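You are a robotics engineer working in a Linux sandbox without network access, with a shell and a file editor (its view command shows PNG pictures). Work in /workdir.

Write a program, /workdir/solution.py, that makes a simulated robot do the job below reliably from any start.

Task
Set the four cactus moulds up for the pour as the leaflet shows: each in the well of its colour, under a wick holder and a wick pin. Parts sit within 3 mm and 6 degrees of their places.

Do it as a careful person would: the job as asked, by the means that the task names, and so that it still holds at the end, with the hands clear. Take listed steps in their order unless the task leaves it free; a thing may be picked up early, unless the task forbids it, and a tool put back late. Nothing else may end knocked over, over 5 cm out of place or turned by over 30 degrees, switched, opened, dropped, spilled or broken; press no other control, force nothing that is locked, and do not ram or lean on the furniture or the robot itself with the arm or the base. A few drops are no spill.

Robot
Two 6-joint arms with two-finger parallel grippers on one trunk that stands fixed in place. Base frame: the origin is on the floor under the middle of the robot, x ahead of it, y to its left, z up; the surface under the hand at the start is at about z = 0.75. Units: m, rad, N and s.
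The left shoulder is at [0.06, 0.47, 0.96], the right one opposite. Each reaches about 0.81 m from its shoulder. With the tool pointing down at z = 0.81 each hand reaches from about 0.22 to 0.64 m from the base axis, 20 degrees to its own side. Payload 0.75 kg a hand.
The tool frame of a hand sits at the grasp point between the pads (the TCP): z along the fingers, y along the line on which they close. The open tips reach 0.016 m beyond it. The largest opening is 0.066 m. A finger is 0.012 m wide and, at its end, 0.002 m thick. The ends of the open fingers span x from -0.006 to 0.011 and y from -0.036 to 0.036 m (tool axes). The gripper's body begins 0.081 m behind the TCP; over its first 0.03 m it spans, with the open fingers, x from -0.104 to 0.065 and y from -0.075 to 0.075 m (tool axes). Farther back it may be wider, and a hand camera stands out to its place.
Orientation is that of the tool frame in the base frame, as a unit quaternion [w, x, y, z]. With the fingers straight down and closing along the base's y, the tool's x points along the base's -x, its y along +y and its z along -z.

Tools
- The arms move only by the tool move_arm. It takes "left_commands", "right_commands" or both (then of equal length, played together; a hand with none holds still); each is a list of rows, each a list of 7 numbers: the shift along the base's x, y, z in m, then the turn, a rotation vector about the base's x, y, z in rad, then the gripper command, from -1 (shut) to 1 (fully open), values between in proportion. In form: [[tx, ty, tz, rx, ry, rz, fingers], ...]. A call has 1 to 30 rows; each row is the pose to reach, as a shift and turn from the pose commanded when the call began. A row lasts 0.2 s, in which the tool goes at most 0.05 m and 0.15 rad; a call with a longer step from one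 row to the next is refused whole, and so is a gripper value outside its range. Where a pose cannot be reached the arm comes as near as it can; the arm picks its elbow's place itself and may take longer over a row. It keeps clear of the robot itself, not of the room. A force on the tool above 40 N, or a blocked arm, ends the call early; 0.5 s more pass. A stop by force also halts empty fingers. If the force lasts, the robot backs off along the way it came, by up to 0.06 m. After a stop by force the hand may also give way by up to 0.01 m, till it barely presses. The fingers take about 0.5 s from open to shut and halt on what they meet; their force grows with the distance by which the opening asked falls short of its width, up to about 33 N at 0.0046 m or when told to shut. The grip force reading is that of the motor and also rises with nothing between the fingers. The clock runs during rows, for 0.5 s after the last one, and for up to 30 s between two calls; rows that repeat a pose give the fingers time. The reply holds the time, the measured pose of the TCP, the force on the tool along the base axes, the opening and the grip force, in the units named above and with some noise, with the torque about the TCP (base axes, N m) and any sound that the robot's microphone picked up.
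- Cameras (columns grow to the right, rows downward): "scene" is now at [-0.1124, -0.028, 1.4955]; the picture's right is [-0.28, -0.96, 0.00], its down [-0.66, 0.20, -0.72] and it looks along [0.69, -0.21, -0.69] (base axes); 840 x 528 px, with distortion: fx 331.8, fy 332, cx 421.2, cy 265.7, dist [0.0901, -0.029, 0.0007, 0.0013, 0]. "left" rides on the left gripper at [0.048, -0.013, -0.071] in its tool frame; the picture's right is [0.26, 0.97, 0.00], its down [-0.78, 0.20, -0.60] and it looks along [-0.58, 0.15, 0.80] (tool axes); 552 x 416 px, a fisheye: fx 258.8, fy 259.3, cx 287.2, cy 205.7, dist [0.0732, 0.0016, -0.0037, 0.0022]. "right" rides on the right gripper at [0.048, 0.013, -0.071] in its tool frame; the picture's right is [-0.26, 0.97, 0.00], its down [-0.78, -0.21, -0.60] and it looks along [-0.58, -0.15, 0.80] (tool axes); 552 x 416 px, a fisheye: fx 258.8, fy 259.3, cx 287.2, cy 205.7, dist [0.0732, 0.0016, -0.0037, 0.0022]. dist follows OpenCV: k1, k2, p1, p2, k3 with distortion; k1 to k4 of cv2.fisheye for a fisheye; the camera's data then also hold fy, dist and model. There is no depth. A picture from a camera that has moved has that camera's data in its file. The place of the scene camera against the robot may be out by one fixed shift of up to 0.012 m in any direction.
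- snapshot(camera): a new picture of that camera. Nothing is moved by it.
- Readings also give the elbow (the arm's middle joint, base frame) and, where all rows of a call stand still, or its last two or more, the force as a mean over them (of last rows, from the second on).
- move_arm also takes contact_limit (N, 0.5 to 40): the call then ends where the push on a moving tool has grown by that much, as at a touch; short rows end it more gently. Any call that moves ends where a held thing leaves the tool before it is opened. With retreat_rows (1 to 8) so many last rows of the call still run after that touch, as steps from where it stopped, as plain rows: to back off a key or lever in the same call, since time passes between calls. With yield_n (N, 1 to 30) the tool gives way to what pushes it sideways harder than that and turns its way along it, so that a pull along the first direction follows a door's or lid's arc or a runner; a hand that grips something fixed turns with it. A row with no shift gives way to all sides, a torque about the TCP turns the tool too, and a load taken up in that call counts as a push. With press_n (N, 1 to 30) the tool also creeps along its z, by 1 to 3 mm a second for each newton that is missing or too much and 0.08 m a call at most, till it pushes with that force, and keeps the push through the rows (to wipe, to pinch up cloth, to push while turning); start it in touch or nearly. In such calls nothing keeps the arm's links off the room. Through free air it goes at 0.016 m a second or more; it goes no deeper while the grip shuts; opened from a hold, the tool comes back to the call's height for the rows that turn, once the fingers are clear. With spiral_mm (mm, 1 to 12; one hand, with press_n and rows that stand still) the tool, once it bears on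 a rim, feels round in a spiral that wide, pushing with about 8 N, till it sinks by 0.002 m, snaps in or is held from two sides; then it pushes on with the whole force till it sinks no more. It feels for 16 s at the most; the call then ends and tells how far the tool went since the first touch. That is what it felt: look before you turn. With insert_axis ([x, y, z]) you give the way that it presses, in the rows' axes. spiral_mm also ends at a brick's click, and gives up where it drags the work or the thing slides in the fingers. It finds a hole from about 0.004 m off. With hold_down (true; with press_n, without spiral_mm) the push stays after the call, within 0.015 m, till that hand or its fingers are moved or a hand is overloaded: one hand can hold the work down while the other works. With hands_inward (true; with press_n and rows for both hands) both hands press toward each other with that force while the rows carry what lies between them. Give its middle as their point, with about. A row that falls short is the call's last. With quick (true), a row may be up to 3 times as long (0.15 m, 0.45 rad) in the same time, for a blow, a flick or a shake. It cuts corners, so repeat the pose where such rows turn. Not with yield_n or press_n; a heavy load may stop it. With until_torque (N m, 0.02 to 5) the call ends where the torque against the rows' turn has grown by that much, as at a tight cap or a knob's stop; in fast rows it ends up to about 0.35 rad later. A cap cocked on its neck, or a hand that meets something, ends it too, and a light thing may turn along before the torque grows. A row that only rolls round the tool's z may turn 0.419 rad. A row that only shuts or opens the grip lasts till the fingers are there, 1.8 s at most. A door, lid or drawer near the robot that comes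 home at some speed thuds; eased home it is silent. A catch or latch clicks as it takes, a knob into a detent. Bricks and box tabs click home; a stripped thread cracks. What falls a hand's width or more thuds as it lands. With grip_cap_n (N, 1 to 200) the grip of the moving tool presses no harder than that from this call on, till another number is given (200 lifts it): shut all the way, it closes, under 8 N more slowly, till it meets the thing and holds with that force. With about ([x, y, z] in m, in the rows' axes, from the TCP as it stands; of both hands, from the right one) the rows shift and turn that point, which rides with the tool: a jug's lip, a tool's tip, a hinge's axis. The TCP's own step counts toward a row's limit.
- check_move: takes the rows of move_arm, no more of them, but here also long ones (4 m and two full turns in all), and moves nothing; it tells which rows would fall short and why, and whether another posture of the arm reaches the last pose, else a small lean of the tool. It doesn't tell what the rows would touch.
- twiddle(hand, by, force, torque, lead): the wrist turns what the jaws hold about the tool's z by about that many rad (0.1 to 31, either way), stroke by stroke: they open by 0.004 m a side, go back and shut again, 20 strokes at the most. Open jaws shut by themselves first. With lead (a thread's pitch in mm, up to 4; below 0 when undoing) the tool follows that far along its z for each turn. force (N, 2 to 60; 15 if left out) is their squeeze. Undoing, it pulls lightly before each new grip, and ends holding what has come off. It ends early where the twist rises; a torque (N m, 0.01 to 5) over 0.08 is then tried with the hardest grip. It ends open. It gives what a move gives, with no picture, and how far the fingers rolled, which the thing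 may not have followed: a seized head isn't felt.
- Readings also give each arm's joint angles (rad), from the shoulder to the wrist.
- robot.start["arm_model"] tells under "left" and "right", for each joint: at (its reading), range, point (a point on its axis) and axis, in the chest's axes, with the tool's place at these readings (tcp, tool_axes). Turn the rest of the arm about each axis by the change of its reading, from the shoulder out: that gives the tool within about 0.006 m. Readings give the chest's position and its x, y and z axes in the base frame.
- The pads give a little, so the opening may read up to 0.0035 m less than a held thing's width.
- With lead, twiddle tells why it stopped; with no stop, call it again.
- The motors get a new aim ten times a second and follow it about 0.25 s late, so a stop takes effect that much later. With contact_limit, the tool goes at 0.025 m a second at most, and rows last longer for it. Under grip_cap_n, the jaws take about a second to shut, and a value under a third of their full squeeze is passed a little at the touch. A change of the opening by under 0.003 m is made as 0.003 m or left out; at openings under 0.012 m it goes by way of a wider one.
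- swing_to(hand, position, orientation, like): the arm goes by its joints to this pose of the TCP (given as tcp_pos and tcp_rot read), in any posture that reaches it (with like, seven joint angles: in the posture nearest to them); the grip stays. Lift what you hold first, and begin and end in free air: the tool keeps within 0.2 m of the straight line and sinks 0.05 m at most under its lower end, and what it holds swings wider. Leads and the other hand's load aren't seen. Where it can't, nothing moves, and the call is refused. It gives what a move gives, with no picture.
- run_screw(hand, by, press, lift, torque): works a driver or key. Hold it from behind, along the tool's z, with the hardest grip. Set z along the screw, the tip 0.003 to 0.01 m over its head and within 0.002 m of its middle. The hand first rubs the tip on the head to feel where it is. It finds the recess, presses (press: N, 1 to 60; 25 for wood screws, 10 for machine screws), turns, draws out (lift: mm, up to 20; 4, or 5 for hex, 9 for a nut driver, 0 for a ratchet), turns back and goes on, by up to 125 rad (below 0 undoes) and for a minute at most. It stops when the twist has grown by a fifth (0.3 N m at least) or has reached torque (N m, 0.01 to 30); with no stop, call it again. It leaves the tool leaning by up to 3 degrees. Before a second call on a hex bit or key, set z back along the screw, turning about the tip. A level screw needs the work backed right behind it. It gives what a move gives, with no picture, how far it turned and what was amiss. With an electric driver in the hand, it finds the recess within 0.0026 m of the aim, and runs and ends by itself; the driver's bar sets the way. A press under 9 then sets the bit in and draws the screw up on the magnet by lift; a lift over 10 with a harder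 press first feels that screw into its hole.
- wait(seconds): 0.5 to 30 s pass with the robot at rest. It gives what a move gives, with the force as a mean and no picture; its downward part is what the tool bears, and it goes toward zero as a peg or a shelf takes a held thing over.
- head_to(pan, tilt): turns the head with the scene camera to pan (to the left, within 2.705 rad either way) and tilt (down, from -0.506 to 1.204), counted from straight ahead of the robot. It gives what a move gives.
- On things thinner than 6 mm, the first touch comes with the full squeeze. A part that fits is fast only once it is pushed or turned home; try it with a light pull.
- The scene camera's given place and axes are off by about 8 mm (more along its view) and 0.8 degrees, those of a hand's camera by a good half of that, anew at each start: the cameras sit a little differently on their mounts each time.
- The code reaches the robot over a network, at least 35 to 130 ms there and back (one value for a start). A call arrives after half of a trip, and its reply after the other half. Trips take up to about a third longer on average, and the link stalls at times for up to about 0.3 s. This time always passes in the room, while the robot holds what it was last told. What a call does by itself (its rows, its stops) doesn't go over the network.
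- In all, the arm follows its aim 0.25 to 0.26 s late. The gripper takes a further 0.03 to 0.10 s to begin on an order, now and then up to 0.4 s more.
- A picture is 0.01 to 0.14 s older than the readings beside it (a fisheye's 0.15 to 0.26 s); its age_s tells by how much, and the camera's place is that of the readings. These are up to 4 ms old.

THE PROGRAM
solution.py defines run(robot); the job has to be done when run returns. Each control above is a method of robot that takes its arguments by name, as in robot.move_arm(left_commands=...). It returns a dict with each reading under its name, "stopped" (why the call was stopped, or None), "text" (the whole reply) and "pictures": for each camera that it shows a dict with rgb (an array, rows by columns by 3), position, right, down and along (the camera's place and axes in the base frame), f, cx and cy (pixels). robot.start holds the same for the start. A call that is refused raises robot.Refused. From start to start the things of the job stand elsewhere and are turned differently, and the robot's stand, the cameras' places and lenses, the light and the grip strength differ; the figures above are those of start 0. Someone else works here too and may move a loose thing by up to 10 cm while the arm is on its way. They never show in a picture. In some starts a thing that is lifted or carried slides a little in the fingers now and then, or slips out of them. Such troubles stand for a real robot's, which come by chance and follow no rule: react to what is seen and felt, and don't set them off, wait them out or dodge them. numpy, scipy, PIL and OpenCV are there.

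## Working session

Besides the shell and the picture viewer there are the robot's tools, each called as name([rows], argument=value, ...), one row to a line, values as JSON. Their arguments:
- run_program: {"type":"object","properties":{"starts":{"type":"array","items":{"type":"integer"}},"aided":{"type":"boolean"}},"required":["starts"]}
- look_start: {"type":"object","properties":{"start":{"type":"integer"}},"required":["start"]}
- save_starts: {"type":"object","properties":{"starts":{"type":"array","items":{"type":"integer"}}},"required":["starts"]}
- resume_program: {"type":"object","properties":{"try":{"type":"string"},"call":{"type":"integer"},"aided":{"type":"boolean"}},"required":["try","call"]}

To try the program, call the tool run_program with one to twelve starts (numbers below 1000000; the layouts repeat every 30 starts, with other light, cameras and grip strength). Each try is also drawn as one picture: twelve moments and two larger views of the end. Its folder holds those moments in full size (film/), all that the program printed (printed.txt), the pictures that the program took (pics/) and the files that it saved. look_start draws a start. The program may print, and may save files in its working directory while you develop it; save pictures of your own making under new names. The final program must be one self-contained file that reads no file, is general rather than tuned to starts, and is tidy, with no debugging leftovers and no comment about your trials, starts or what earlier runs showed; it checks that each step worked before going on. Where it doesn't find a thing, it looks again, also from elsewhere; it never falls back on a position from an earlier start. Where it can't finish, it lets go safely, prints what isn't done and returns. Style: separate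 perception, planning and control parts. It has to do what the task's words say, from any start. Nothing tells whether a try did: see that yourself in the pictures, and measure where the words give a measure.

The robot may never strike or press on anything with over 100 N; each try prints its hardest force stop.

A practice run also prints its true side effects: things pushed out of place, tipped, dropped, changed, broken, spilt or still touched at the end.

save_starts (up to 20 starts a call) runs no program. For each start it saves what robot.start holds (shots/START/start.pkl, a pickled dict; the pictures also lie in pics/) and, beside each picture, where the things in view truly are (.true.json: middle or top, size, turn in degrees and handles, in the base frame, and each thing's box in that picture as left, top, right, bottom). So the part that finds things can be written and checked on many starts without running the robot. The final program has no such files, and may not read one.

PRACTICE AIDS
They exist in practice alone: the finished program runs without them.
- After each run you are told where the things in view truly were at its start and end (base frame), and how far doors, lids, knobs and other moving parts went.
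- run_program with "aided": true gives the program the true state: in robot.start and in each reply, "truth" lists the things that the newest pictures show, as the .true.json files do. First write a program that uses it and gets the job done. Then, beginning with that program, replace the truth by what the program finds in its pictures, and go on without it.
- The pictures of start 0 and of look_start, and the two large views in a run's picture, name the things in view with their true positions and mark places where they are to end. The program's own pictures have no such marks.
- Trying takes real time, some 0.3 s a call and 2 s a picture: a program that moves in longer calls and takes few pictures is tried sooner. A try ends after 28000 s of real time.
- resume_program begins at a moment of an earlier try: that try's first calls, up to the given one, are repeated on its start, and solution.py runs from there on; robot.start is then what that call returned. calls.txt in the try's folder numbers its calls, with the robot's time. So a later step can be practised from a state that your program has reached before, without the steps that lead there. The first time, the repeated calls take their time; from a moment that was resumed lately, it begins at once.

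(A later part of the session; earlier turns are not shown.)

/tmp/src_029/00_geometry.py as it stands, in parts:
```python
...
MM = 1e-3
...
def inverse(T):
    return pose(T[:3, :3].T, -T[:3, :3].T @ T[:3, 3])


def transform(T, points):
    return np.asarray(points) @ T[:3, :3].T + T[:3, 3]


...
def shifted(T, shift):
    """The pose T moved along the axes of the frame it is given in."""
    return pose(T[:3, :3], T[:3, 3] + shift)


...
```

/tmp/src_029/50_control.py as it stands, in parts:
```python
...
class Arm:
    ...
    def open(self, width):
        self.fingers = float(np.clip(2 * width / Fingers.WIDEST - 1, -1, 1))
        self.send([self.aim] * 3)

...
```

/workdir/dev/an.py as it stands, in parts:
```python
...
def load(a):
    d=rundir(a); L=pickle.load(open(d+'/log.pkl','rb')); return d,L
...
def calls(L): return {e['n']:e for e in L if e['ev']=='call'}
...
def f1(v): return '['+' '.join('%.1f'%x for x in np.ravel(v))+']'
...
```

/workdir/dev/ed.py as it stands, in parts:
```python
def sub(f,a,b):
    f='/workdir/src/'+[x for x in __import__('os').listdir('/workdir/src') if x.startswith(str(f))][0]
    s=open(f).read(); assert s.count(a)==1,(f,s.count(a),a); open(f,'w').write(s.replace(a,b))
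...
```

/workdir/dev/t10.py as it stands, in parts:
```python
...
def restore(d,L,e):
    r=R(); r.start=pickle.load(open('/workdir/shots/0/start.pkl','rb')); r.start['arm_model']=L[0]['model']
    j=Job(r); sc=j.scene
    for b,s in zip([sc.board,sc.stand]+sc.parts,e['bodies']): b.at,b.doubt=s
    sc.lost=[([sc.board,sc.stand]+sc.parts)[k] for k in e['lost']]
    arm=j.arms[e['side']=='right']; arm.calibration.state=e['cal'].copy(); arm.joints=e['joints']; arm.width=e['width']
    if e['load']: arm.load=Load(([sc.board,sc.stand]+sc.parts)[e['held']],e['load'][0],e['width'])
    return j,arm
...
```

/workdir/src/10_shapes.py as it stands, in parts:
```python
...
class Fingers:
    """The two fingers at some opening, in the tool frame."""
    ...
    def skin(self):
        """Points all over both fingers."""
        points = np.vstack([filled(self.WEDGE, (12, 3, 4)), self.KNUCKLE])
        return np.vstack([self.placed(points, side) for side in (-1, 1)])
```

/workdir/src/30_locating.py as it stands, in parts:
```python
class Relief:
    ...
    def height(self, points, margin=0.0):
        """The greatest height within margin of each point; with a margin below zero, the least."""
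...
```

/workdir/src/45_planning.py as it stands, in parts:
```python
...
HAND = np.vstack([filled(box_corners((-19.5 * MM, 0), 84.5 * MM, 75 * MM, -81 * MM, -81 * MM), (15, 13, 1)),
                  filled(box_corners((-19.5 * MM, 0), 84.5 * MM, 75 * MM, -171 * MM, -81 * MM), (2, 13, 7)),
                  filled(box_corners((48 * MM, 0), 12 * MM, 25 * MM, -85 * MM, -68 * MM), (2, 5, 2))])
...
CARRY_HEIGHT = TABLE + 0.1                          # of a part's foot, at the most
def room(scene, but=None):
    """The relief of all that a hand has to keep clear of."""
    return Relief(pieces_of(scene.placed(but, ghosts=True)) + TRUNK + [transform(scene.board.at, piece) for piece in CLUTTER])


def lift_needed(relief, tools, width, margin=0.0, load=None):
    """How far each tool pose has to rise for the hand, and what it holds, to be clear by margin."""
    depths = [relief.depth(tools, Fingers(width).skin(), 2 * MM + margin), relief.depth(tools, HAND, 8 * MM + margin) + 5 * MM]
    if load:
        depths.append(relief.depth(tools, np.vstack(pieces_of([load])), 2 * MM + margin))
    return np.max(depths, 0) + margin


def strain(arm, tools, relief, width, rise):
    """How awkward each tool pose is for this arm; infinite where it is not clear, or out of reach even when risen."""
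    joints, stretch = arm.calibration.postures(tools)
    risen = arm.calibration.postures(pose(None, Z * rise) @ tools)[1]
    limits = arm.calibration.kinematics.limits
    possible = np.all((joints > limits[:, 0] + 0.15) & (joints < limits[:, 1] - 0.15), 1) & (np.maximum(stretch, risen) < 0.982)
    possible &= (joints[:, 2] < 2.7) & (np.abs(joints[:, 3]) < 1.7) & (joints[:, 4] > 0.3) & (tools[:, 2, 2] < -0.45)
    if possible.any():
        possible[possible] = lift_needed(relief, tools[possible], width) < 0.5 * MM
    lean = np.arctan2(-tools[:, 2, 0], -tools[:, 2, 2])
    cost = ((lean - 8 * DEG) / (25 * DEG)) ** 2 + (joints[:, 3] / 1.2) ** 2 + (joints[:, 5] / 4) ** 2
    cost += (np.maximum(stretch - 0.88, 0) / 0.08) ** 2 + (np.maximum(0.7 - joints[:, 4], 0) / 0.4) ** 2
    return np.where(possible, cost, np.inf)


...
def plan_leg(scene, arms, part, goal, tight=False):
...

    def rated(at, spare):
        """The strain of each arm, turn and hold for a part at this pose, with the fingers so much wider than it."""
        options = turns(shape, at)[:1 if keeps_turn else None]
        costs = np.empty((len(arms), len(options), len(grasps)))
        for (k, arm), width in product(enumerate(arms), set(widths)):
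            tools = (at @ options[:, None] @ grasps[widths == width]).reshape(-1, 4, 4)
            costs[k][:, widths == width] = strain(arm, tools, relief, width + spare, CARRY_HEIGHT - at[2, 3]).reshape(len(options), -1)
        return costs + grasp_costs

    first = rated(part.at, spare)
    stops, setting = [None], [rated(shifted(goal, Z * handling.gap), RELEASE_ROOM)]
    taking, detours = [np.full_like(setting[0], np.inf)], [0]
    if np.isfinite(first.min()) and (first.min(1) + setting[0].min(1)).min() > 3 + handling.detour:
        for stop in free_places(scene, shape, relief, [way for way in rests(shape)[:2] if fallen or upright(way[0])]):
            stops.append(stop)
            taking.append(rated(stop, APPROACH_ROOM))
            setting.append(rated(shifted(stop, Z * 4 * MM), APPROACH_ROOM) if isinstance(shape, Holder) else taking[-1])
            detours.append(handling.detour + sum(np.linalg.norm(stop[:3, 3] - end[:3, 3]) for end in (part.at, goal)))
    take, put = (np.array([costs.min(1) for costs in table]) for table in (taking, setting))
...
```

```bash
cd /workdir; export OMP_NUM_THREADS=1; python3 dev/an.py show 032_start505 44 74; echo; python3 dev/an.py show 032_start508 104 165;  python3 dev/t11.py 032
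```

```text
45 look [-0.1 0.1 -0.4] 0.1° board:93 stand:85 
45 accept Mpu True [0.7 -120.3 8.1] tilt 0.2
===== ('Mould', 'yellow')
--- pick Mye right [527.7 -10.8 759.0] lean 21
46  mv r   F [0.0 0.0 17.7] err [0.1 0.4 -0.3] 0.3° w 57.9 F [0.5 -0.1 -1.7]
47  mv r   F [1.0 337.3 0.3] err [-0.9 0.5 1.5] 0.1° w 57.9 F [-5.8 -5.6 0.1]
48  mv r   F [0.9 -0.5 -13.1] err [-0.8 0.3 -1.0] 0.1° w 57.9 F [-1.1 -1.4 0.4]
50 look [0.6 -0.2 0.2] 0.2° board:97 stand:86 
51  mv r   F [-0.1 -0.2 -26.9] err [0.4 0.6 1.6] 0.3° w 65.9 F [0.9 0.1 0.9]
52 look [-0.0 -0.0 -0.4] 0.1° board:97 stand:79 
53  mv r g F [-0.5 -0.6 -18.3] err [-0.2 -0.0 0.3] 0.2° w 65.9 F [-0.3 0.6 0.6]
54 look [0.0 -0.1 -0.0] 0.0° board:60 stand:64 Mbl:50 
55 shut w 46.1 f 10.6
56 look [-0.3 0.2 0.3] 0.3° stand:73 load:85 dload [0.1 0.3 0.0 1.3 0.2 -0.2] E[0.1 0.3 0.8] t0
57  mv r g   [0.0 0.0 26.4] err [0.2 0.0 -0.4] 0.3° w 46.1 F [1.6 1.3 -2.8]
58 look [0.3 -0.0 0.1] 0.1° board:100 stand:86 Mbl:52 Mpi:54 load:84 dload [-0.0 0.1 0.0 0.0 0.0 -0.0] E[1.3 0.7 -0.7] t0
--- place [0.0 -40.0 8.0]
59  mv r   F [0.0 0.0 49.7] err [-0.8 -0.3 -0.8] 0.3° w 46.1 F [-0.7 0.6 -3.1]
60  mv r   F [-5.2 -255.4 0.8] err [0.1 -0.3 -0.6] 0.4° w 46.1 F [4.3 1.4 -1.2]
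61  mv r   F [-0.1 0.3 -30.9] err [0.0 0.4 -1.0] 0.3° w 46.1 F [1.2 -0.3 1.3]
62 look [0.4 0.4 -0.1] 0.2° board:94 stand:89 load:85 dload [0.0 0.0 -0.0 -0.0 0.0 -0.0] togoal [0.5 0.8 35.3] tilt 0.2 E[1.5 -0.3 -0.7] t1
63  mv r g F [-0.4 -0.7 -11.9] err [0.3 0.4 -0.1] 0.2° w 46.1 F [0.6 0.3 -0.1]
64 look [-0.1 0.1 0.1] 0.1° board:83 stand:85 load:85 dload [0.0 0.0 -0.0 -0.0 0.0 0.0] togoal [0.3 0.6 23.4] tilt 0.1 E[1.3 -0.5 -0.6] t1
65  mv r g F [-0.3 -0.5 -6.0] err [0.2 0.4 0.2] 0.2° w 46.1 F [0.4 1.5 1.4]
66 look [-0.2 -0.2 -0.1] 0.1° board:75 stand:88 load:85 dload [-0.0 0.0 -0.0 -0.0 -0.0 0.0] togoal [-0.1 0.2 17.5] tilt 0.1 E[0.9 0.2 -0.5] t1
67  mv r g   [0.1 -0.2 -9.1] err [-0.1 0.1 -0.5] 0.1° w 46.1 F [0.4 0.3 0.5]
68 look [0.1 0.0 0.1] 0.0° board:82 stand:82 load:89 dload [0.0 -0.0 0.0 0.0 -0.0 0.0] togoal [0.2 0.1 8.1] tilt 0.0 E[1.2 0.1 -0.9] t1
69  mv r g   [-0.2 -0.1 -7.4] err [-0.2 -0.4 0.4] 0.2° w 46.1 F [0.8 -0.7 0.4]
70 look [0.1 0.1 -0.1] 0.1° stand:72 load:92 dload [0.0 0.0 0.0 0.0 0.0 -0.0] togoal [-0.3 -0.3 1.0] tilt 0.0 E[1.7 -0.3 -1.0] t1
72  mv r g F [0.0 0.0 30.0] err [2.2 1.5 2.7] 0.6° w 58.2 F [1.2 1.4 -1.4]
73 look [0.1 -0.0 0.0] 0.1° board:88 stand:90 
73 accept Mye True [-1.3 -40.0 7.9] tilt 0.3
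===== ('Mould', 'blue')
--- pick Mbl right [428.5 79.1 759.0] lean 26
74  mv r   F [0.0 0.0 19.2] err [-1.5 -0.6 -2.3] 0.2° w 58.2 F [0.9 0.8 -1.1]
75  mv r   F [-93.5 345.2 2.3] err [-1.4 -0.8 0.0] 0.3° w 58.2 F [-2.9 -5.9 1.6]

104 accept Mbl True [-0.3 39.4 8.1] tilt 0.5
===== ('Mould', 'pink')
--- pick Mpi left [424.1 132.4 759.0] lean 15
105  mv r   F [0.0 0.0 18.6] err [0.1 0.8 0.1] 0.1° w 57.7 F [-0.3 1.1 -2.1]
106  mv r   F [-122.0 -388.9 176.4] err [-0.1 1.5 0.1] 0.2° w 57.7 F [-2.2 -0.7 -1.7]
107 swing_to None
108  mv l   F [112.5 -384.6 -183.1] err [-0.8 -0.5 0.7] 0.2° w 66.0 F [-1.9 2.6 1.4]
110 look [-0.7 0.5 0.5] 0.3° board:100 
111  mv l   F [0.9 0.3 -29.2] err [-0.6 0.9 -1.2] 0.1° w 66.0 F [-1.0 0.7 0.9]
112 look [0.1 0.0 0.5] 0.1° board:100 
113  mv l g F [0.5 -1.0 -16.3] err [0.1 0.1 0.6] 0.2° w 66.0 F [0.8 -0.6 0.3]
114 look [0.1 0.3 -0.1] 0.1° board:100 
115 shut w 45.8 f 11.4
116 look [0.1 -0.0 0.1] 0.0° board:100 load:82 dload [-0.0 0.0 0.3 0.0 0.0 -0.1] E[0.5 0.3 0.1] t0
117  mv l g   [0.0 0.0 26.4] err [0.6 -0.3 0.2] 0.2° w 45.7 F [0.7 -0.7 -2.2]
118 look [-0.2 -0.1 -0.2] 0.1° board:100 load:87 dload [-0.0 0.2 -0.0 -0.0 0.0 -0.0] E[1.0 0.8 0.5] t0
--- place [0.0 120.0 8.0]
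119  mv l   F [0.0 0.0 51.7] err [0.6 -0.7 -0.4] 0.4° w 45.7 F [0.2 -0.1 -2.6]
120  mv l   F [-2.1 -184.2 0.4] err [-1.5 0.1 -0.3] 0.3° w 45.7 F [-3.3 5.3 -0.9]
121  mv l   F [1.5 -0.1 -33.5] err [-0.3 -1.6 1.2] 0.3° w 45.7 F [1.0 -0.6 1.0]
122 look [0.3 0.1 -0.9] 0.4° board:100 stand:91 load:86 dload [-0.0 0.0 -0.0 0.0 -0.0 -0.0] togoal [0.2 -1.2 36.7] tilt 0.5 E[0.1 0.7 0.7] t0
123  mv l g F [0.0 1.4 -13.3] err [-1.0 0.7 -3.2] 0.4° w 45.7 F [0.1 -1.4 0.4]
124 look [0.1 0.0 0.1] 0.1° board:100 stand:81 load:79 dload [-0.0 0.0 -0.0 -0.0 0.0 0.0] togoal [-0.8 1.0 20.3] tilt 0.4 E[0.2 -0.1 0.3] t0
125  mv l g F [0.8 -0.7 -2.9] err [-0.4 -0.3 0.5] 0.3° w 45.7 F [0.1 -0.4 0.3]
126 look [-0.0 -0.0 0.1] 0.0° board:100 stand:82 load:83 dload [-0.0 0.0 -0.0 -0.0 0.0 0.0] togoal [-0.4 -0.4 18.0] tilt 0.1 E[-0.4 -0.3 -0.0] t0
127  mv l g   [0.4 0.3 -9.6] err [0.8 1.2 -2.2] 0.1° w 45.7 F [0.1 -1.4 0.6]
128 look [0.0 -0.0 0.2] 0.0° board:100 stand:75 load:90 dload [-0.0 0.0 -0.0 0.0 0.0 -0.0] togoal [1.0 1.1 6.3] tilt 0.2 E[-0.0 0.2 0.3] t0
129  mv l g   [0.0 0.0 24.1] err [1.5 -0.2 0.7] 0.2° w 45.7 F [1.6 -1.8 -2.3]
130 look [-0.3 -0.1 -0.2] 0.0° board:100 stand:89 load:86 dload [-0.0 0.5 0.0 -0.1 -0.0 -0.0] togoal [1.9 0.6 30.9] tilt 0.6 E[-0.1 0.8 -0.1] t1
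131  mv l g F [-1.9 -0.9 -7.5] err [1.5 0.7 0.8] 0.4° w 45.7 F [-4.1 6.1 -0.3]
132 look [0.1 0.0 -0.2] 0.0° board:100 stand:87 load:85 dload [-0.0 0.2 0.0 0.0 -0.0 0.0] togoal [1.8 0.5 24.0] tilt 0.3 E[-0.2 0.6 -0.0] t0
133  mv l g F [-1.7 -0.7 -6.6] err [0.7 1.1 -1.9] 0.2° w 45.7 F [-1.9 3.6 0.3]
134 look [0.1 0.1 0.2] 0.0° board:100 stand:83 load:83 dload [-0.0 0.1 0.0 -0.0 -0.0 0.0] togoal [0.9 1.2 15.7] tilt 0.0 E[-0.0 0.2 0.7] t0
135  mv l g   [0.0 0.0 14.7] err [0.6 -0.6 2.4] 0.5° w 45.7 F [2.2 -3.6 -2.1]
135 MISHAP the part has come to sit too badly in the fingers
135 # recover 
136  mv l g   [0.0 0.0 33.9] err [0.7 -0.3 2.7] 0.6° w 45.7 F [2.4 -4.1 -1.2]
137 swing_to None
138 look [-0.3 -0.2 -0.0] 0.1° board:100 stand:93 load:85 dload [-0.0 0.0 0.0 0.0 0.0 -0.0] togoal [1.9 -0.9 69.6] tilt 1.0 E[-0.2 0.4 0.6] t1
===== ('Mould', 'pink')
138 # set_down 
--- place [0.2 305.0 0.2]
139  mv l   F [-0.8 185.3 -1.9] err [3.4 -0.7 1.2] 0.5° w 45.7 F [2.0 -1.1 -1.8]
140  mv l   F [-3.4 0.7 -54.9] err [-0.8 2.2 -1.1] 0.3° w 45.7 F [0.3 0.2 1.0]
141 look [0.3 -0.1 0.2] 0.1° board:96 load:85 dload [-0.0 0.0 -0.0 0.0 -0.0 -0.0] togoal [-0.6 2.1 21.1] tilt 0.3 E[0.7 0.0 -0.7] t0
142  mv l g F [0.5 -2.0 -11.4] err [-0.9 2.2 -0.6] 0.3° w 45.7 F [0.7 0.4 0.4]
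143 look [0.0 0.0 0.0] 0.0° board:100 load:85 dload [-0.0 -0.0 -0.0 0.0 -0.0 -0.0] togoal [-1.1 2.2 9.1] tilt 0.4 E[0.3 0.2 0.3] t0
144  mv l g   [0.9 -2.2 -8.4] err [0.4 0.6 -0.2] 0.2° w 45.7 F [-2.2 1.9 -0.4]
145 look [0.0 0.1 0.1] 0.0° board:100 load:84 dload [-0.0 0.0 0.0 -0.0 0.0 -0.0] togoal [0.4 0.6 0.7] tilt 0.3 E[0.7 -0.4 -0.1] t0
147  mv l g F [0.0 0.0 30.0] err [0.7 -1.4 2.3] 0.4° w 57.7 F [0.9 -1.0 -2.8]
148 look [-0.3 -0.2 -0.1] 0.1° board:100 
===== ('Mould', 'pink')
--- pick Mpi left [424.2 133.1 759.0] lean 15
149  mv l   F [0.0 2.1 12.0] err [-0.9 0.2 0.8] 0.1° w 57.7 F [2.2 -1.2 -1.0]
151 look [-0.3 0.1 0.0] 0.2° board:100 
152  mv l   F [1.3 -0.6 -28.8] err [0.2 -0.6 0.9] 0.1° w 65.8 F [0.6 -0.6 1.6]
153 look [0.1 0.2 0.2] 0.0° board:100 
154  mv l g F [-0.3 0.4 -18.1] err [0.0 -0.0 0.2] 0.1° w 65.8 F [0.4 -0.7 2.4]
155 look [0.1 0.0 0.0] 0.0° board:100 
156 shut w 45.8 f 11.2
157 look [0.1 0.0 0.1] 0.0° board:100 load:85 dload [0.1 0.1 0.2 -0.1 0.1 -0.3] E[-0.1 0.1 0.0] t0
158  mv l g   [0.0 0.0 26.4] err [0.5 1.2 -0.8] 0.3° w 45.7 F [-0.2 0.0 -2.2]
159 look [-0.2 -0.3 -0.2] 0.1° board:100 load:86 dload [-0.0 0.1 -0.0 -0.0 0.0 -0.0] E[0.1 0.1 -0.4] t0
--- place [0.0 120.0 8.0]
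160  mv l   F [0.0 0.0 50.1] err [-1.5 1.5 -2.4] 0.4° w 45.7 F [0.1 -0.2 -2.9]
161  mv l   F [-0.1 -188.6 2.4] err [-0.5 -0.0 -0.9] 0.2° w 45.7 F [-1.6 3.6 -0.2]
162  mv l   F [0.5 0.0 -30.3] err [-0.7 -0.1 0.9] 0.3° w 45.7 F [0.8 -0.2 1.0]
163 look [0.1 0.4 -0.4] 0.2° board:100 stand:88 load:83 dload [0.0 0.0 0.0 -0.0 -0.0 -0.0] togoal [-0.4 0.4 36.9] tilt 0.3 E[-0.5 0.4 -0.1] t0
164  mv l g F [0.6 -0.4 -13.5] err [-0.7 0.3 -1.8] 0.2° w 45.7 F [-1.6 1.3 0.5]
165 look [0.2 -0.0 0.1] 0.1° board:100 stand:89 load:82 dload [-0.0 -0.0 0.0 -0.0 0.0 0.0] togoal [-0.5 0.4 21.7] tilt 0.2 E[-0.5 0.3 0.7] t0
166  mv l g F [0.5 -0.2 -4.3] err [-0.8 0.0 0.1] 0.2° w 45.7 F [-0.6 1.4 0.9]
52 caught 4
ok before [ 0.15 -0.07  8.81] [0.53 0.45 0.65] E [-0.    0.16  0.22] [0.45 0.34 0.47] after [ 0.06 -0.04  1.24] [0.54 0.4  0.67] E [0.06 0.03 0.22]
bad before [ 0.77 -0.2   9.62] [0.37 0.47 0.33] E [-0.04  0.17  0.37] [0.49 0.36 0.19] after [ 1.8  -0.21  4.38] [0.78 0.28 1.98] E [ 0.25  0.02 -0.25]
[504.0 1.0 45.2 5.4 1.2 0.6 9.7 -0.3 0.6 0.7 3.0 0.1 3.9 0.2 0.0 -0.5 12.3 -12.2 46.1]
[507.0 0.0 -44.6 27.6 0.2 -0.6 10.1 0.8 0.2 0.1 1.2 -0.7 4.0 0.4 0.1 -0.0 0.2 -0.2 45.9]
[510.0 1.0 45.4 7.3 0.7 -0.4 9.4 -0.1 0.3 0.4 1.0 -0.1 2.1 -0.5 0.1 0.0 4.4 -4.4 46.2]
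[511.0 0.0 -45.2 16.4 1.1 -0.4 9.3 -0.5 -0.4 0.3 1.9 -0.2 7.5 0.9 -0.2 -0.5 2.9 -2.9 45.8]
```

View /workdir/runs/032_start505/film.png

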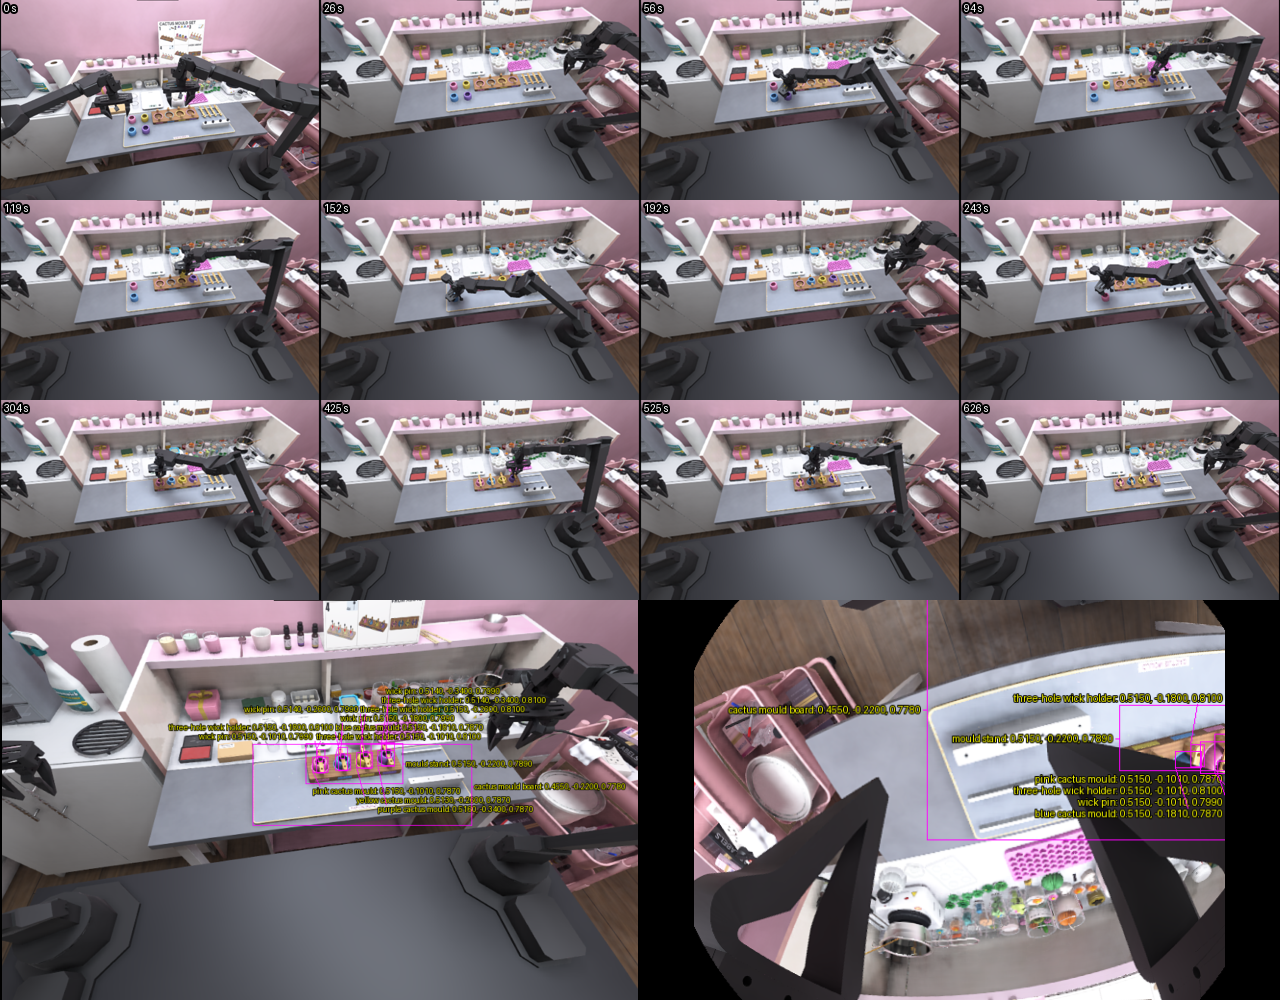

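```bash
cd /workdir; export OMP_NUM_THREADS=1; cat dev/yaw.py; cat dev/t10.py | head -50; cat dev/t3.py; python3 dev/yaw.py 2>&1 | tail -40
```

```text
# mould legs: believed yaw of the part, tool heading at pick and release, true yaw afterwards
exec(open('/workdir/dev/an.py').read().split('\nif __name__')[0])
for a in sys.argv[1:]:
    d,L=load(a); C=calls(L); print(a)
    for e in L:
        if e['ev']=='pick' and e['part']<6:
            T=e['at']@e['grasp']; print('  ',e['n0'],'pick',NAMES[e['part']],e['side'],f1(e['at'][:2,3]*1e3),'yaw %.0f'%(heading(e['at'][:3,0])/DEG),'tool %.0f lean %.0f'%(heading(T[:3,1])/DEG-90,np.arccos(-T[2,2])/DEG))
            cur=e['part']
        elif e['ev']=='pick': break
        elif e['ev']=='place':
            ls=[x for x in L if x['ev']=='look' and e['n0']<x['n']<=e['n'] and x.get('load') and x.get('camera') is not None]
            if ls:
                T=ls[-1]['tool']; M=T@ls[-1]['load'][0]
                print('  ',e['n0'],'   place',f1(e['goal'][:2,3]*1e3),'goal yaw %.0f'%(heading(e['goal'][:3,0])/DEG),'yaw %.0f'%(heading(M[:3,0])/DEG),'tool %.0f'%(heading(T[:3,1])/DEG-90),'calls',e['n']-e['n0'],e.get('error',''))
# why a tilted mould's unturned option is impossible
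exec(open('/workdir/dev/an.py').read().split('\nif __name__')[0])
class R: pass
def restore(d,L,e):
    r=R(); r.start=pickle.load(open('/workdir/shots/0/start.pkl','rb')); r.start['arm_model']=L[0]['model']
    j=Job(r); sc=j.scene
    for b,s in zip([sc.board,sc.stand]+sc.parts,e['bodies']): b.at,b.doubt=s
    sc.lost=[([sc.board,sc.stand]+sc.parts)[k] for k in e['lost']]
    arm=j.arms[e['side']=='right']; arm.calibration.state=e['cal'].copy(); arm.joints=e['joints']; arm.width=e['width']
    if e['load']: arm.load=Load(([sc.board,sc.stand]+sc.parts)[e['held']],e['load'][0],e['width'])
    return j,arm
if __name__=='__main__':
  for a in sys.argv[1:]:
    d,L=load(a); last=None
    for p in [e for e in L if e['ev']=='place' and abs(e['goal'][2,3]-.767)<.002]:
        for e in [x for x in L if x['ev']=='look' and p['n0']<=x['n']<=p['n'] and x.get('load') and x.get('camera') is not None]:
            j,arm=restore(d,L,e); tool=shifted(p['goal'],Z*.0012)@inverse(arm.load.at); lean=np.arctan2(-tool[2,0],-tool[2,2])/DEG
            if last is not None and abs(lean-last)<2.5: continue
            last=lean
            q,st=arm.calibration.postures(tool[None]); ri=arm.calibration.postures(shifted(tool,Z*(CARRY_HEIGHT-.767))[None])[1]; r2=arm.calibration.postures(shifted(tool,Z*.04)[None])[1]
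            print(a,e['n'],NAMES[e['held']],arm.side,'lean %.0f stretch %.3f risen %.3f r40 %.3f'%(lean,st[0],ri[0],r2[0]),f1(q),'lift %.1f'%(lift_needed(room(j.scene),tool[None],.058)[0]*1e3),'cost %.1f'%strain(arm,tool[None],room(j.scene),.058,CARRY_HEIGHT-.767)[0])
exec(open('/workdir/dev/lib.py').read())
class R: pass
for s in list(map(int,sys.argv[1:])) or (0,1,2,3,4,6,10,17,22,27,28):
    r=R(); r.start=pickle.load(open(f'shots/{s}/start.pkl','rb'))
    T=json.load(open(f'shots/{s}/pics/000_scene.true.json')); T=T if isinstance(T,list) else T['things']
    S=[t['centre'] for t in T if t['name']=='mould stand'][0]
    j=Job(r); sc=j.scene; B=kit(S)
    sc.stand.at,sc.board.at=B[0].at,B[1].at
    sc.lost=[]
    for p,b in zip(sc.parts[4:]+sc.parts[:4],B[2:]): p.at=b.at
    out=[]; t=time.time(); seated=[]
    for seat in SEATS:
        for _ in range(4):
            goal=sc.seat_pose(seat)
            part=min([p for p in sc.suited(seat) if p not in seated],key=lambda part: np.linalg.norm((part.at - goal)[:3, 3]))
            leg=plan_leg(sc,j.arms,part,goal)
            if leg is None: out.append('NONE'); part.at=goal; seated.append(part); break
            tool=part.at@leg.grasp; leg.arm.load=Load(part,inverse(leg.grasp),0.047); part.at=None
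            at,opt,gap=plan_placing(sc,leg.arm,[goal if leg.stop is None else leg.stop],HANDLING[seat.kind].entry*(leg.stop is None)); t2=at@opt@leg.grasp
            part.at=at@opt; leg.arm.load=None
            st=leg.arm.calibration.postures(np.array([tool,t2]))[1]
            out.append('%s%s%d/%d>%d~%d%s%s%s'%(seat.kind.__name__[0]+seat.colour[:2],leg.arm.side[0].upper(),round(np.arccos(-tool[2,2])/DEG),heading(-tool[:3,0])/DEG,heading(-t2[:3,0])/DEG,100*st.max(),'T' if opt[0,0]<.999 else '','o' if seat.kind is Holder and abs(transform(leg.grasp,Fingers.TIP)[0])>.008 else '','' if leg.stop is None else '@%d,%d'%tuple((at[:2,3]-S[:2])*1e3)))
            if leg.stop is None: seated.append(part); break
    print(s,S[:2],' '.join(out),'t %.1f'%(time.time()-t))
```

```bash
cd /workdir; export OMP_NUM_THREADS=1; python3 dev/yaw.py 032_start505 032_start508; python3 dev/t10.py 032_start505 032_start508; python3 dev/t3.py; cat > dev/t20.py <<'E'
exec(open('/workdir/dev/an.py').read().split('\nif __name__')[0])
for d in sorted(glob.glob('/workdir/runs/0[123]*')):
    if not os.path.exists(d+'/log.pkl'): continue
    if d.split('/')[-1][:3] in('022','024','025','027','028','030','031'): continue
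    L=pickle.load(open(d+'/log.pkl','rb')); C=calls(L); last={}
    for n in sorted(C):
        for t in C[n]['reply'].get('truth') or []:
            if t['name'].endswith(' cactus mould'): last[t['name'][:3]]=t
    if last: print(d.split('/')[-1],{k:(round(v.get('turn',v.get('yaw',0)))) for k,v in last.items()})
E
python3 dev/t20.py
```

```text
032_start505
   11 pick Mpu right [427.7 -9.4] yaw -1 tool 44 lean 16
   30    place [522.0 -348.3] goal yaw -1 yaw -1 tool 44 calls 15 
   45 pick Mye right [527.7 -10.8] yaw -1 tool 44 lean 22
   58    place [524.7 -268.2] goal yaw -1 yaw -46 tool -0 calls 15 
   73 pick Mbl right [428.5 79.1] yaw -1 tool 44 lean 27
   86    place [525.6 -188.1] goal yaw -1 yaw -1 tool 44 calls 21 
   107 pick Mpi left [529.1 77.2] yaw -1 tool -46 lean 16
   121    place [419.5 6.8] goal yaw 0 yaw 0 tool -45 calls 9 
   130 pick Mpi right [420.3 6.1] yaw -0 tool 45 lean 16
   146    place [526.8 -108.3] goal yaw -1 yaw -1 tool 44 calls 15 
032_start508
   10 pick Mpu right [324.0 44.7] yaw -1 tool 44 lean 8
   27    place [421.3 -293.6] goal yaw -0 yaw -1 tool 44 calls 15 
   42 pick Mye right [423.6 43.8] yaw -0 tool 45 lean 16
   61    place [422.1 -213.5] goal yaw -0 yaw -0 tool 45 calls 15 
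   76 pick Mbl right [323.2 133.3] yaw -1 tool 44 lean 27
   89    place [422.6 -133.0] goal yaw -0 yaw -0 tool 45 calls 15 
   104 pick Mpi left [424.1 132.4] yaw -0 tool -45 lean 16
   118    place [423.0 -52.8] goal yaw -0 yaw -0 tool -45 calls 17 Mishap('the part has come to sit too badly in the fingers')
   138    place [423.8 132.5] goal yaw -0 yaw -0 tool -45 calls 10 
   148 pick Mpi left [424.2 133.1] yaw -0 tool -45 lean 16
   159    place [423.1 -52.5] goal yaw -0 yaw -0 tool -45 calls 15 
032_start505 30 Mpu right lean 16 stretch 0.710 risen 0.734 r40 0.718 [0.2 0.5 1.8 0.2 0.7 -0.8] lift -6.7 cost 0.2
032_start505 58 Mye right lean 22 stretch 0.716 risen 0.737 r40 0.723 [0.4 0.6 1.7 0.3 0.5 -0.7] lift 6.7 cost inf
032_start505 86 Mbl right lean 27 stretch 0.751 risen 0.769 r40 0.756 [0.5 0.6 1.6 0.2 0.5 -0.5] lift 0.7 cost inf
032_start505 146 Mpi right lean 16 stretch 0.887 risen 0.906 r40 0.894 [0.7 0.8 1.1 0.0 0.9 -0.2] lift -4.9 cost 0.1
032_start505 310 P1 right lean 8 stretch 0.857 risen 0.885 r40 0.868 [0.6 0.7 1.3 -0.0 1.0 0.0] lift -9.9 cost 0.0
032_start508 27 Mpu right lean 8 stretch 0.618 risen 0.648 r40 0.629 [0.5 0.4 2.0 0.0 0.6 -0.4] lift -6.6 cost 0.0
032_start508 61 Mye right lean 16 stretch 0.643 risen 0.670 r40 0.653 [0.6 0.4 1.9 0.0 0.5 -0.2] lift -1.9 cost 0.3
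032_start508 89 Mbl right lean 27 stretch 0.665 risen 0.686 r40 0.672 [0.8 0.5 1.9 -0.0 0.3 -0.1] lift 0.4 cost 1.5
032_start508 118 Mpi left lean 16 stretch 0.960 risen 0.979 r40 0.967 [1.0 1.0 0.8 -0.1 1.1 0.2] lift -7.0 cost 1.1
032_start508 330 P3 right lean 8 stretch 0.871 risen 0.900 r40 0.882 [0.9 0.7 1.2 -0.0 1.0 -0.2] lift -10.4 cost 0.0
032_start508 409 P0 right lean -0 stretch 0.673 risen 0.710 r40 0.688 [0.5 0.4 1.9 -0.0 0.9 0.2] lift -8.6 cost 0.1
0 [0.415, -0.07] MpuL8/-67>-67~82@-107,73 MpuR8/45>45~84 MyeL8/-45>-45~83@-107,73 MyeR8/45>45~84 MblL16/-45>-45~92 MpiL8/-45>-45~86 HpiR27/0>0~96 HblR8/0>0~91 HyeR0/0>0~84 HpuR0/0>0~75 PpiR16/59>59~95 PblR8/59>59~89 PyeR0/45>45~84 PpuR0/29>29~75 t 0.6
1 [0.465, -0.07] MpuL8/-45>-45~87@-107,73 MpuR8/45>45~88 MyeL8/-45>-45~87@-107,73 MyeR8/45>45~88 MblL8/-67>-67~82@-107,105 MblR16/45>45~89 MpiL8/-45>-45~92 HpiR8/0>100~84@-107,41 HpiL16/-80>0~90T HblR16/0>0~93 HyeR8/0>0~86 HpuR8/0>0~78 PpiR27/75>75~95 PblR16/59>59~90 PyeR8/45>45~85 PpuR8/45>45~77 t 2.0
2 [0.415, -0.02] MpuL8/-67>-67~80@-107,41 MpuR8/45>45~86 MyeL22/-45>-45~93 MblL8/-45>-45~90 MpiL8/-45>-45~80 HpiR8/0>80~82@-107,9 HpiL8/-100>180~88 HblR16/0>0~95 HyeR8/0>0~87 HpuR8/0>0~77 PpiR27/-75>59~95T PblR16/75>75~91 PyeR8/59>59~85 PpuR0/29>29~81 t 1.6
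3 [0.415, -0.12] MpuR16/45>45~94 MyeL8/-45>-45~85@-107,105 MyeR8/45>45~81 MblL8/-67>-67~80@-107,137 MblR8/45>45~86 MpiL8/-45>-45~93 HpiR8/0>0~95 HblR0/0>0~87 HyeR0/0>0~78 HpuR0/0>0~70 PpiR8/59>59~93 PblR8/75>75~83 PyeR0/29>29~79 PpuR0/14>14~71 t 0.7
4 [0.515, -0.22] MpuR16/45>45~88 MyeR22/45>45~95 MblR27/44>44~94 MpiL16/-45>-45~89@-107,233 MpiR16/45>45~89 HpiR8/0>0~93 HblR8/0>0~85 HyeR8/0>0~79 HpuR8/0>0~74 PpiR8/45>45~93 PblR8/29>29~85 PyeR8/14>14~79 PpuR8/14>14~74 t 0.5
6 [0.515, -0.12] MpuR27/44>44~95 MyeL16/-45>-45~88@-140,105 MyeR8/45>45~87 MblL8/-45>-45~86@-140,137 MblR16/45>45~90 MpiL22/-45>-45~95 HpiR8/0>119~85@-107,41 HpiL31/-60>0~96T HblR16/0>0~92 HyeR8/0>0~87 HpuR8/0>0~80 PpiR22/45>45~95 PblR16/59>59~90 PyeR8/29>29~87 PpuR8/29>29~80 t 1.7
10 [0.465, -0.12] MpuR22/45>45~94 MyeL8/-45>-45~89@-107,105 MyeR8/45>45~85 MblL8/-45>-45~82@-140,137 MblR8/45>45~88 MpiL16/-45>-45~93 HpiR16/0>0~97 HblR8/0>0~90 HyeR8/0>0~81 HpuR8/0>0~73 PpiR16/59>59~93 PblR8/45>45~89 PyeR8/45>45~80 PpuR8/45>45~73 t 0.7
17 [0.465, -0.22] MpuR8/45>45~88 MyeR16/45>45~93 MblR16/45>45~96 MpiL8/-45>-45~88@-107,233 MpiR8/45>45~89 HpiR8/0>0~87 HblR8/0>0~79 HyeR8/0>0~72 HpuR8/0>0~66 PpiR8/45>45~86 PblR8/45>45~78 PyeR8/29>29~71 PpuR8/29>29~66 t 0.5
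22 [0.465, -0.02] MpuL8/-45>-45~89@-107,9 MpuR8/45>45~86 MyeL27/-45>-45~95 MblL8/-45>-45~95 MpiL8/-22>-22~86 HpiR8/0>100~87@-107,9 HpiL8/-80>180~94 HblR27/0>0~96 HyeR8/0>0~92 HpuR8/0>0~83 PpiL40/-75>-75~96 PblR22/75>75~94 PyeR8/45>45~91 PpuR8/45>45~82 t 1.5
27 [0.465, -0.17] MpuR16/45>45~90 MyeR22/45>45~96 MblL8/-45>-45~87@-107,169 MblR8/45>45~87 MpiL27/-45>-45~93 HpiR8/0>0~93 HblR8/0>0~84 HyeR8/0>0~76 HpuR8/0>0~69 PpiR8/45>45~92 PblR8/45>45~83 PyeR8/45>45~76 PpuR8/29>29~69 t 0.4
28 [0.415, -0.17] MpuR8/45>45~91 MyeR16/45>45~94 MblL8/-67>-67~78@-107,201 MblR8/45>45~88 MpiL16/-45>-45~95 HpiR8/0>0~88 HblR0/0>0~82 HyeR0/0>0~73 HpuR0/0>0~66 PpiR8/75>75~87 PblR0/29>29~82 PyeR0/14>14~74 PpuR0/14>14~67 t 0.5Traceback (most recent call last):
  File "/workdir/dev/t20.py", line 5, in <module>
    L=pickle.load(open(d+'/log.pkl','rb')); C=calls(L); last={}
                                              ~~~~~^^^
  File "<string>", line 10, in calls
TypeError: string indices must be integers, not 'str'
```

```bash
cd /workdir; export OMP_NUM_THREADS=1; sed -i "s/if d.split('\/')\[-1\]\[:3\] in(/if d.split('\/')[-1][:3]<'017' or d.split('\/')[-1][:3] in(/" dev/t20.py; python3 dev/t20.py | grep -v "{'[a-z]*': -\(8[89]\|9[012]\), '[a-z]*': -\(8[89]\|9[012]\), '[a-z]*': -\(8[89]\|9[012]\), '[a-z]*': -\(8[89]\|9[012]\)}"; python3 dev/t20.py | wc -l
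cat > dev/t21.py <<'E'
exec(open('/workdir/dev/t10.py').read().split('\nif __name__')[0])
d,L=load('032_start505')
for n in (58,86):
    e=[x for x in L if x['ev']=='look' and x['n']==n][0]; p=[x for x in L if x['ev']=='place' and x['n0']==n][0]
    j,arm=restore(d,L,e); tool=shifted(p['goal'],Z*.0012)@inverse(arm.load.at); rel=room(j.scene)
    for nm,P,m in(('fing',Fingers(.058).skin(),.002),('hand',HAND,.008)):
        W=transform(tool,P); dep=rel.height(W,m)-W[:,2]; k=dep.argmax(); print(n,nm,'%.1f'%(dep[k]*1e3),f1(P[k]*1e3),f1(transform(inverse(j.scene.board.at),W[k])*1e3))
E
python3 dev/t21.py; python3 dev/an.py show 032_start502 346 358
```

```text
017_start0 {'pin': -90, 'blu': -90, 'yel': -90, 'pur': -180}
017_start1 {'pin': -91, 'blu': 157, 'yel': -90, 'pur': 180}
017_start10 {'pin': -90, 'blu': -90, 'yel': -90, 'pur': -157}
017_start3 {'pin': -90, 'blu': 45, 'yel': 157, 'pur': -90}
017_start4 {'pin': -90, 'blu': -135, 'yel': -158, 'pur': -90}
018_start35 {'pin': -90, 'blu': 45, 'yel': 179, 'pur': -90}
018_start36 {'pin': -90, 'blu': -90, 'yel': -90, 'pur': -41}
018_start37 {'pin': -90, 'blu': -90, 'yel': 158, 'pur': 179}
018_start47 {'pin': -157, 'blu': -85, 'yel': -90, 'pur': -91}
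021_start35 {'pin': 113, 'blu': 45, 'yel': 158, 'pur': -90}
021_start37 {'pin': -90, 'blu': -90, 'yel': 158, 'pur': 180}
023_start134 {'pin': -90, 'blu': -90, 'yel': 23, 'pur': -158}
026_start213 {'pin': 113, 'blu': -90, 'yel': -90, 'pur': -90}
026_start224 {'pin': -90, 'blu': -90, 'yel': 22, 'pur': -90}
026_start235 {'pin': -90, 'blu': -90, 'yel': 23, 'pur': -90}
026_start246 {'pin': -90, 'blu': -90, 'yel': -90, 'pur': -157}
026_start257 {'pin': -90, 'blu': -90, 'yel': -112, 'pur': 22}
032_start505 {'pin': -90, 'blu': -90, 'yel': -135, 'pur': -90}
36
58 fing 6.7 [12.5 31.2 -4.7] [25.8 -29.9 42.0]
58 hand -23.4 [60.0 -25.0 -68.0] [18.3 -117.4 83.4]
86 fing 0.7 [17.9 33.5 -25.5] [15.9 43.8 59.2]
86 hand -18.4 [60.0 -25.0 -68.0] [16.9 -37.6 78.4]
346 shut w 12.9 f 15.1
347  mv r g   [0.0 0.0 56.0] err [-2.2 -0.1 -1.6] 0.6° w 12.9 F [1.4 0.7 -2.8]
348 look [-0.3 0.5 -0.6] 0.2° board:97 stand:80 load:96 dload [-0.4 0.7 0.1 -0.1 0.1 0.1] togoal [-132.0 -339.3 46.7] tilt 0.3 E[1.2 1.0 -0.4] t2
--- place [-0.4 40.3 10.5]
349  mv r   F [0.0 0.0 18.3] err [-0.9 -1.7 -2.5] 0.6° w 12.9 F [1.0 0.2 -1.6]
350  mv r   F [132.7 260.9 3.9] err [-0.4 -0.4 2.4] 0.5° w 12.9 F [-3.6 -5.0 -0.3]
351 look [-0.1 -0.5 0.3] 0.1° board:100 stand:84 load:66 dload [0.0 -0.1 0.0 0.0 -0.0 -0.1] togoal [-0.5 -0.5 68.7] tilt 0.3 E[0.1 0.7 0.2] t2
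352  mv r g F [0.5 0.9 -15.7] err [-0.7 -0.7 -3.1] 0.4° w 12.9 F [-4.1 -4.3 0.2]
353 look [0.2 -0.0 -0.1] 0.0° board:100 stand:75 load:75 dload [-0.1 0.1 0.0 -0.0 -0.0 -0.1] togoal [-0.7 -1.0 49.7] tilt 0.3 E[-0.1 0.5 -0.8] t1
354  mv r g F [0.6 0.7 -2.7] err [-0.7 -0.7 0.1] 0.4° w 12.9 F [-3.7 -3.5 0.2]
355 look [-0.0 -0.1 -0.2] 0.1° board:100 stand:78 load:82 dload [-0.0 0.2 0.0 -0.0 -0.0 -0.0] togoal [-0.9 -1.0 46.8] tilt 0.3 E[-0.3 0.5 -0.7] t1
356  mv r g   [0.0 0.0 13.2] err [0.1 0.3 2.1] 0.2° w 12.9 F [-0.5 -1.3 -2.4]
356 MISHAP the part has come to sit too badly in the fingers
356 # recover 
357  mv r g   [0.0 0.0 0.0] err [0.7 0.5 5.2] 0.4° w 12.9 F [-1.2 -1.7 -1.1]
358 swing_to None
359 look [-0.1 -0.2 -0.2] 0.0° board:100 stand:84 load:69 dload [-0.1 0.0 0.0 0.0 -0.0 0.0] togoal [0.1 0.6 68.8] tilt 0.3 E[0.6 0.8 -0.7] t1
```

```bash
cd /workdir; export OMP_NUM_THREADS=1; cp -r src /tmp/src_032; cat dev/ed.py; cat > /tmp/e1.py <<'E'
exec(open('/workdir/dev/ed.py').read())
sub('45','''def strain(arm, tools, relief, width, rise):
    """How awkward each tool pose is for this arm; infinite where it is not clear, or out of reach even when risen."""
''','''def strain(arm, tools, relief, width, rise, ahead=False):
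    """How awkward each tool pose is for this arm; infinite where it is not clear, or out of reach even when risen.

    A pose that is planned ahead keeps a reserve, so that it is still possible when its time comes.
    """
''')
sub('45','''(np.maximum(stretch, risen) < 0.982)
''','''(np.maximum(stretch, risen) < 0.987 - 0.006 * ahead)
''')
sub('45','''lift_needed(relief, tools[possible], width) < 0.5 * MM''','''lift_needed(relief, tools[possible], width + 3 * MM * ahead) < 0.5 * MM''')
sub('45','''    def rated(at, spare):''','''    def rated(at, spare, ahead=True):''')
sub('45','''            costs[k][:, widths == width] = strain(arm, tools, relief, width + spare, CARRY_HEIGHT - at[2, 3]).reshape(len(options), -1)
''','''            cost = strain(arm, tools, relief, width + spare, CARRY_HEIGHT - at[2, 3], ahead and not tight)
            costs[k][:, widths == width] = cost.reshape(len(options), -1)
''')
sub('45','''    first = rated(part.at, spare)
''','''    first = rated(part.at, spare, ahead=False)
''')
E
python3 /tmp/e1.py; python3 dev/t3.py
```

```text
def sub(f,a,b):
    f='/workdir/src/'+[x for x in __import__('os').listdir('/workdir/src') if x.startswith(str(f))][0]
    s=open(f).read(); assert s.count(a)==1,(f,s.count(a),a); open(f,'w').write(s.replace(a,b))
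def between(f,a,z,b):
    f='/workdir/src/'+[x for x in __import__('os').listdir('/workdir/src') if x.startswith(str(f))][0]
    s=open(f).read(); assert s.count(a)==1,(f,s.count(a),a); i=s.index(a); j=s.index(z,i+1) if z else len(s); open(f,'w').write(s[:i]+b+s[j:])
0 [0.415, -0.07] MpuL8/-67>-67~82@-107,73 MpuR8/45>45~84 MyeL8/-45>-45~83@-107,73 MyeR8/45>45~84 MblL16/-45>-45~92 MpiL8/-45>-45~86 HpiR27/0>0~96 HblR8/0>0~91 HyeR0/0>0~84 HpuR0/0>0~75 PpiR16/59>59~95 PblR8/59>59~89 PyeR0/45>45~84 PpuR0/29>29~75 t 0.7
1 [0.465, -0.07] MpuL8/-45>-45~87@-107,73 MpuR8/45>45~88 MyeL8/-45>-45~87@-107,73 MyeR8/45>45~88 MblL8/-67>-67~82@-107,105 MblR16/45>45~89 MpiL8/-45>-45~92 HpiR8/0>100~84@-107,41 HpiL16/-80>0~90T HblR16/0>0~93 HyeR8/0>0~86 HpuR8/0>0~78 PpiR27/75>75~95 PblR16/59>59~90 PyeR8/45>45~85 PpuR8/45>45~77 t 2.0
2 [0.415, -0.02] MpuL8/-67>-67~80@-107,41 MpuR8/45>45~86 MyeL22/-45>-45~93 MblL8/-45>-45~90 MpiL8/-45>-45~80 HpiR8/0>80~82@-107,9 HpiL8/-100>180~88 HblR16/0>0~95 HyeR8/0>0~87 HpuR8/0>0~77 PpiR27/-75>59~95T PblR16/75>75~91 PyeR8/59>59~85 PpuR0/29>29~81 t 1.6
3 [0.415, -0.12] MpuR16/45>45~94 MyeL8/-45>-45~85@-107,105 MyeR8/45>45~81 MblL8/-67>-67~80@-107,137 MblR8/45>45~86 MpiL8/-45>-45~93 HpiR8/0>0~95 HblR0/0>0~87 HyeR0/0>0~78 HpuR0/0>0~70 PpiR8/59>59~93 PblR8/75>75~83 PyeR0/29>29~79 PpuR0/14>14~71 t 0.7
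4 [0.515, -0.22] MpuR16/45>45~88 MyeR22/45>45~95 MblR27/44>44~94 MpiL16/-45>-45~89@-107,233 MpiR16/45>45~89 HpiR8/0>0~93 HblR8/0>0~85 HyeR8/0>0~79 HpuR8/0>0~74 PpiR8/45>45~93 PblR8/29>29~85 PyeR8/14>14~79 PpuR8/14>14~74 t 0.4
6 [0.515, -0.12] MpuR27/44>44~95 MyeL16/-45>-45~88@-140,105 MyeR8/45>45~87 MblL8/-45>-45~86@-140,137 MblR16/45>45~90 MpiL22/-45>-45~95 HpiR8/0>119~85@-107,41 HpiL31/-60>0~96T HblR16/0>0~92 HyeR8/0>0~87 HpuR8/0>0~80 PpiR22/45>45~95 PblR16/59>59~90 PyeR8/29>29~87 PpuR8/29>29~80 t 1.7
10 [0.465, -0.12] MpuR22/45>45~94 MyeL8/-45>-45~89@-107,105 MyeR8/45>45~85 MblL8/-45>-45~82@-140,137 MblR8/45>45~88 MpiL16/-45>-45~93 HpiR16/0>0~97 HblR8/0>0~90 HyeR8/0>0~81 HpuR8/0>0~73 PpiR16/59>59~93 PblR8/45>45~89 PyeR8/45>45~80 PpuR8/45>45~73 t 0.7
17 [0.465, -0.22] MpuR8/45>45~88 MyeR16/45>45~93 MblR16/45>45~96 MpiL8/-45>-45~88@-107,233 MpiR8/45>45~89 HpiR8/0>0~87 HblR8/0>0~79 HyeR8/0>0~72 HpuR8/0>0~66 PpiR8/45>45~86 PblR8/45>45~78 PyeR8/29>29~71 PpuR8/29>29~66 t 0.5
22 [0.465, -0.02] MpuL8/-45>-45~89@-107,9 MpuR8/45>45~86 MyeL27/-45>-45~95 MblL8/-45>-45~95 MpiL8/-22>-22~86 HpiR8/0>100~87@-107,9 HpiL8/-80>180~94 HblR27/0>0~96 HyeR8/0>0~92 HpuR8/0>0~83 PpiL40/-75>-75~96 PblR22/75>75~94 PyeR8/45>45~91 PpuR8/45>45~82 t 1.5
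27 [0.465, -0.17] MpuR16/45>45~90 MyeR22/45>45~96 MblL8/-45>-45~87@-107,169 MblR8/45>45~87 MpiL27/-45>-45~93 HpiR8/0>0~93 HblR8/0>0~84 HyeR8/0>0~76 HpuR8/0>0~69 PpiR8/45>45~92 PblR8/45>45~83 PyeR8/45>45~76 PpuR8/29>29~69 t 0.5
28 [0.415, -0.17] MpuR8/45>45~91 MyeR16/45>45~94 MblL8/-67>-67~78@-107,201 MblR8/45>45~88 MpiL16/-45>-45~95 HpiR8/0>0~88 HblR0/0>0~82 HyeR0/0>0~73 HpuR0/0>0~66 PpiR8/75>75~87 PblR0/29>29~82 PyeR0/14>14~74 PpuR0/14>14~67 t 0.5
```

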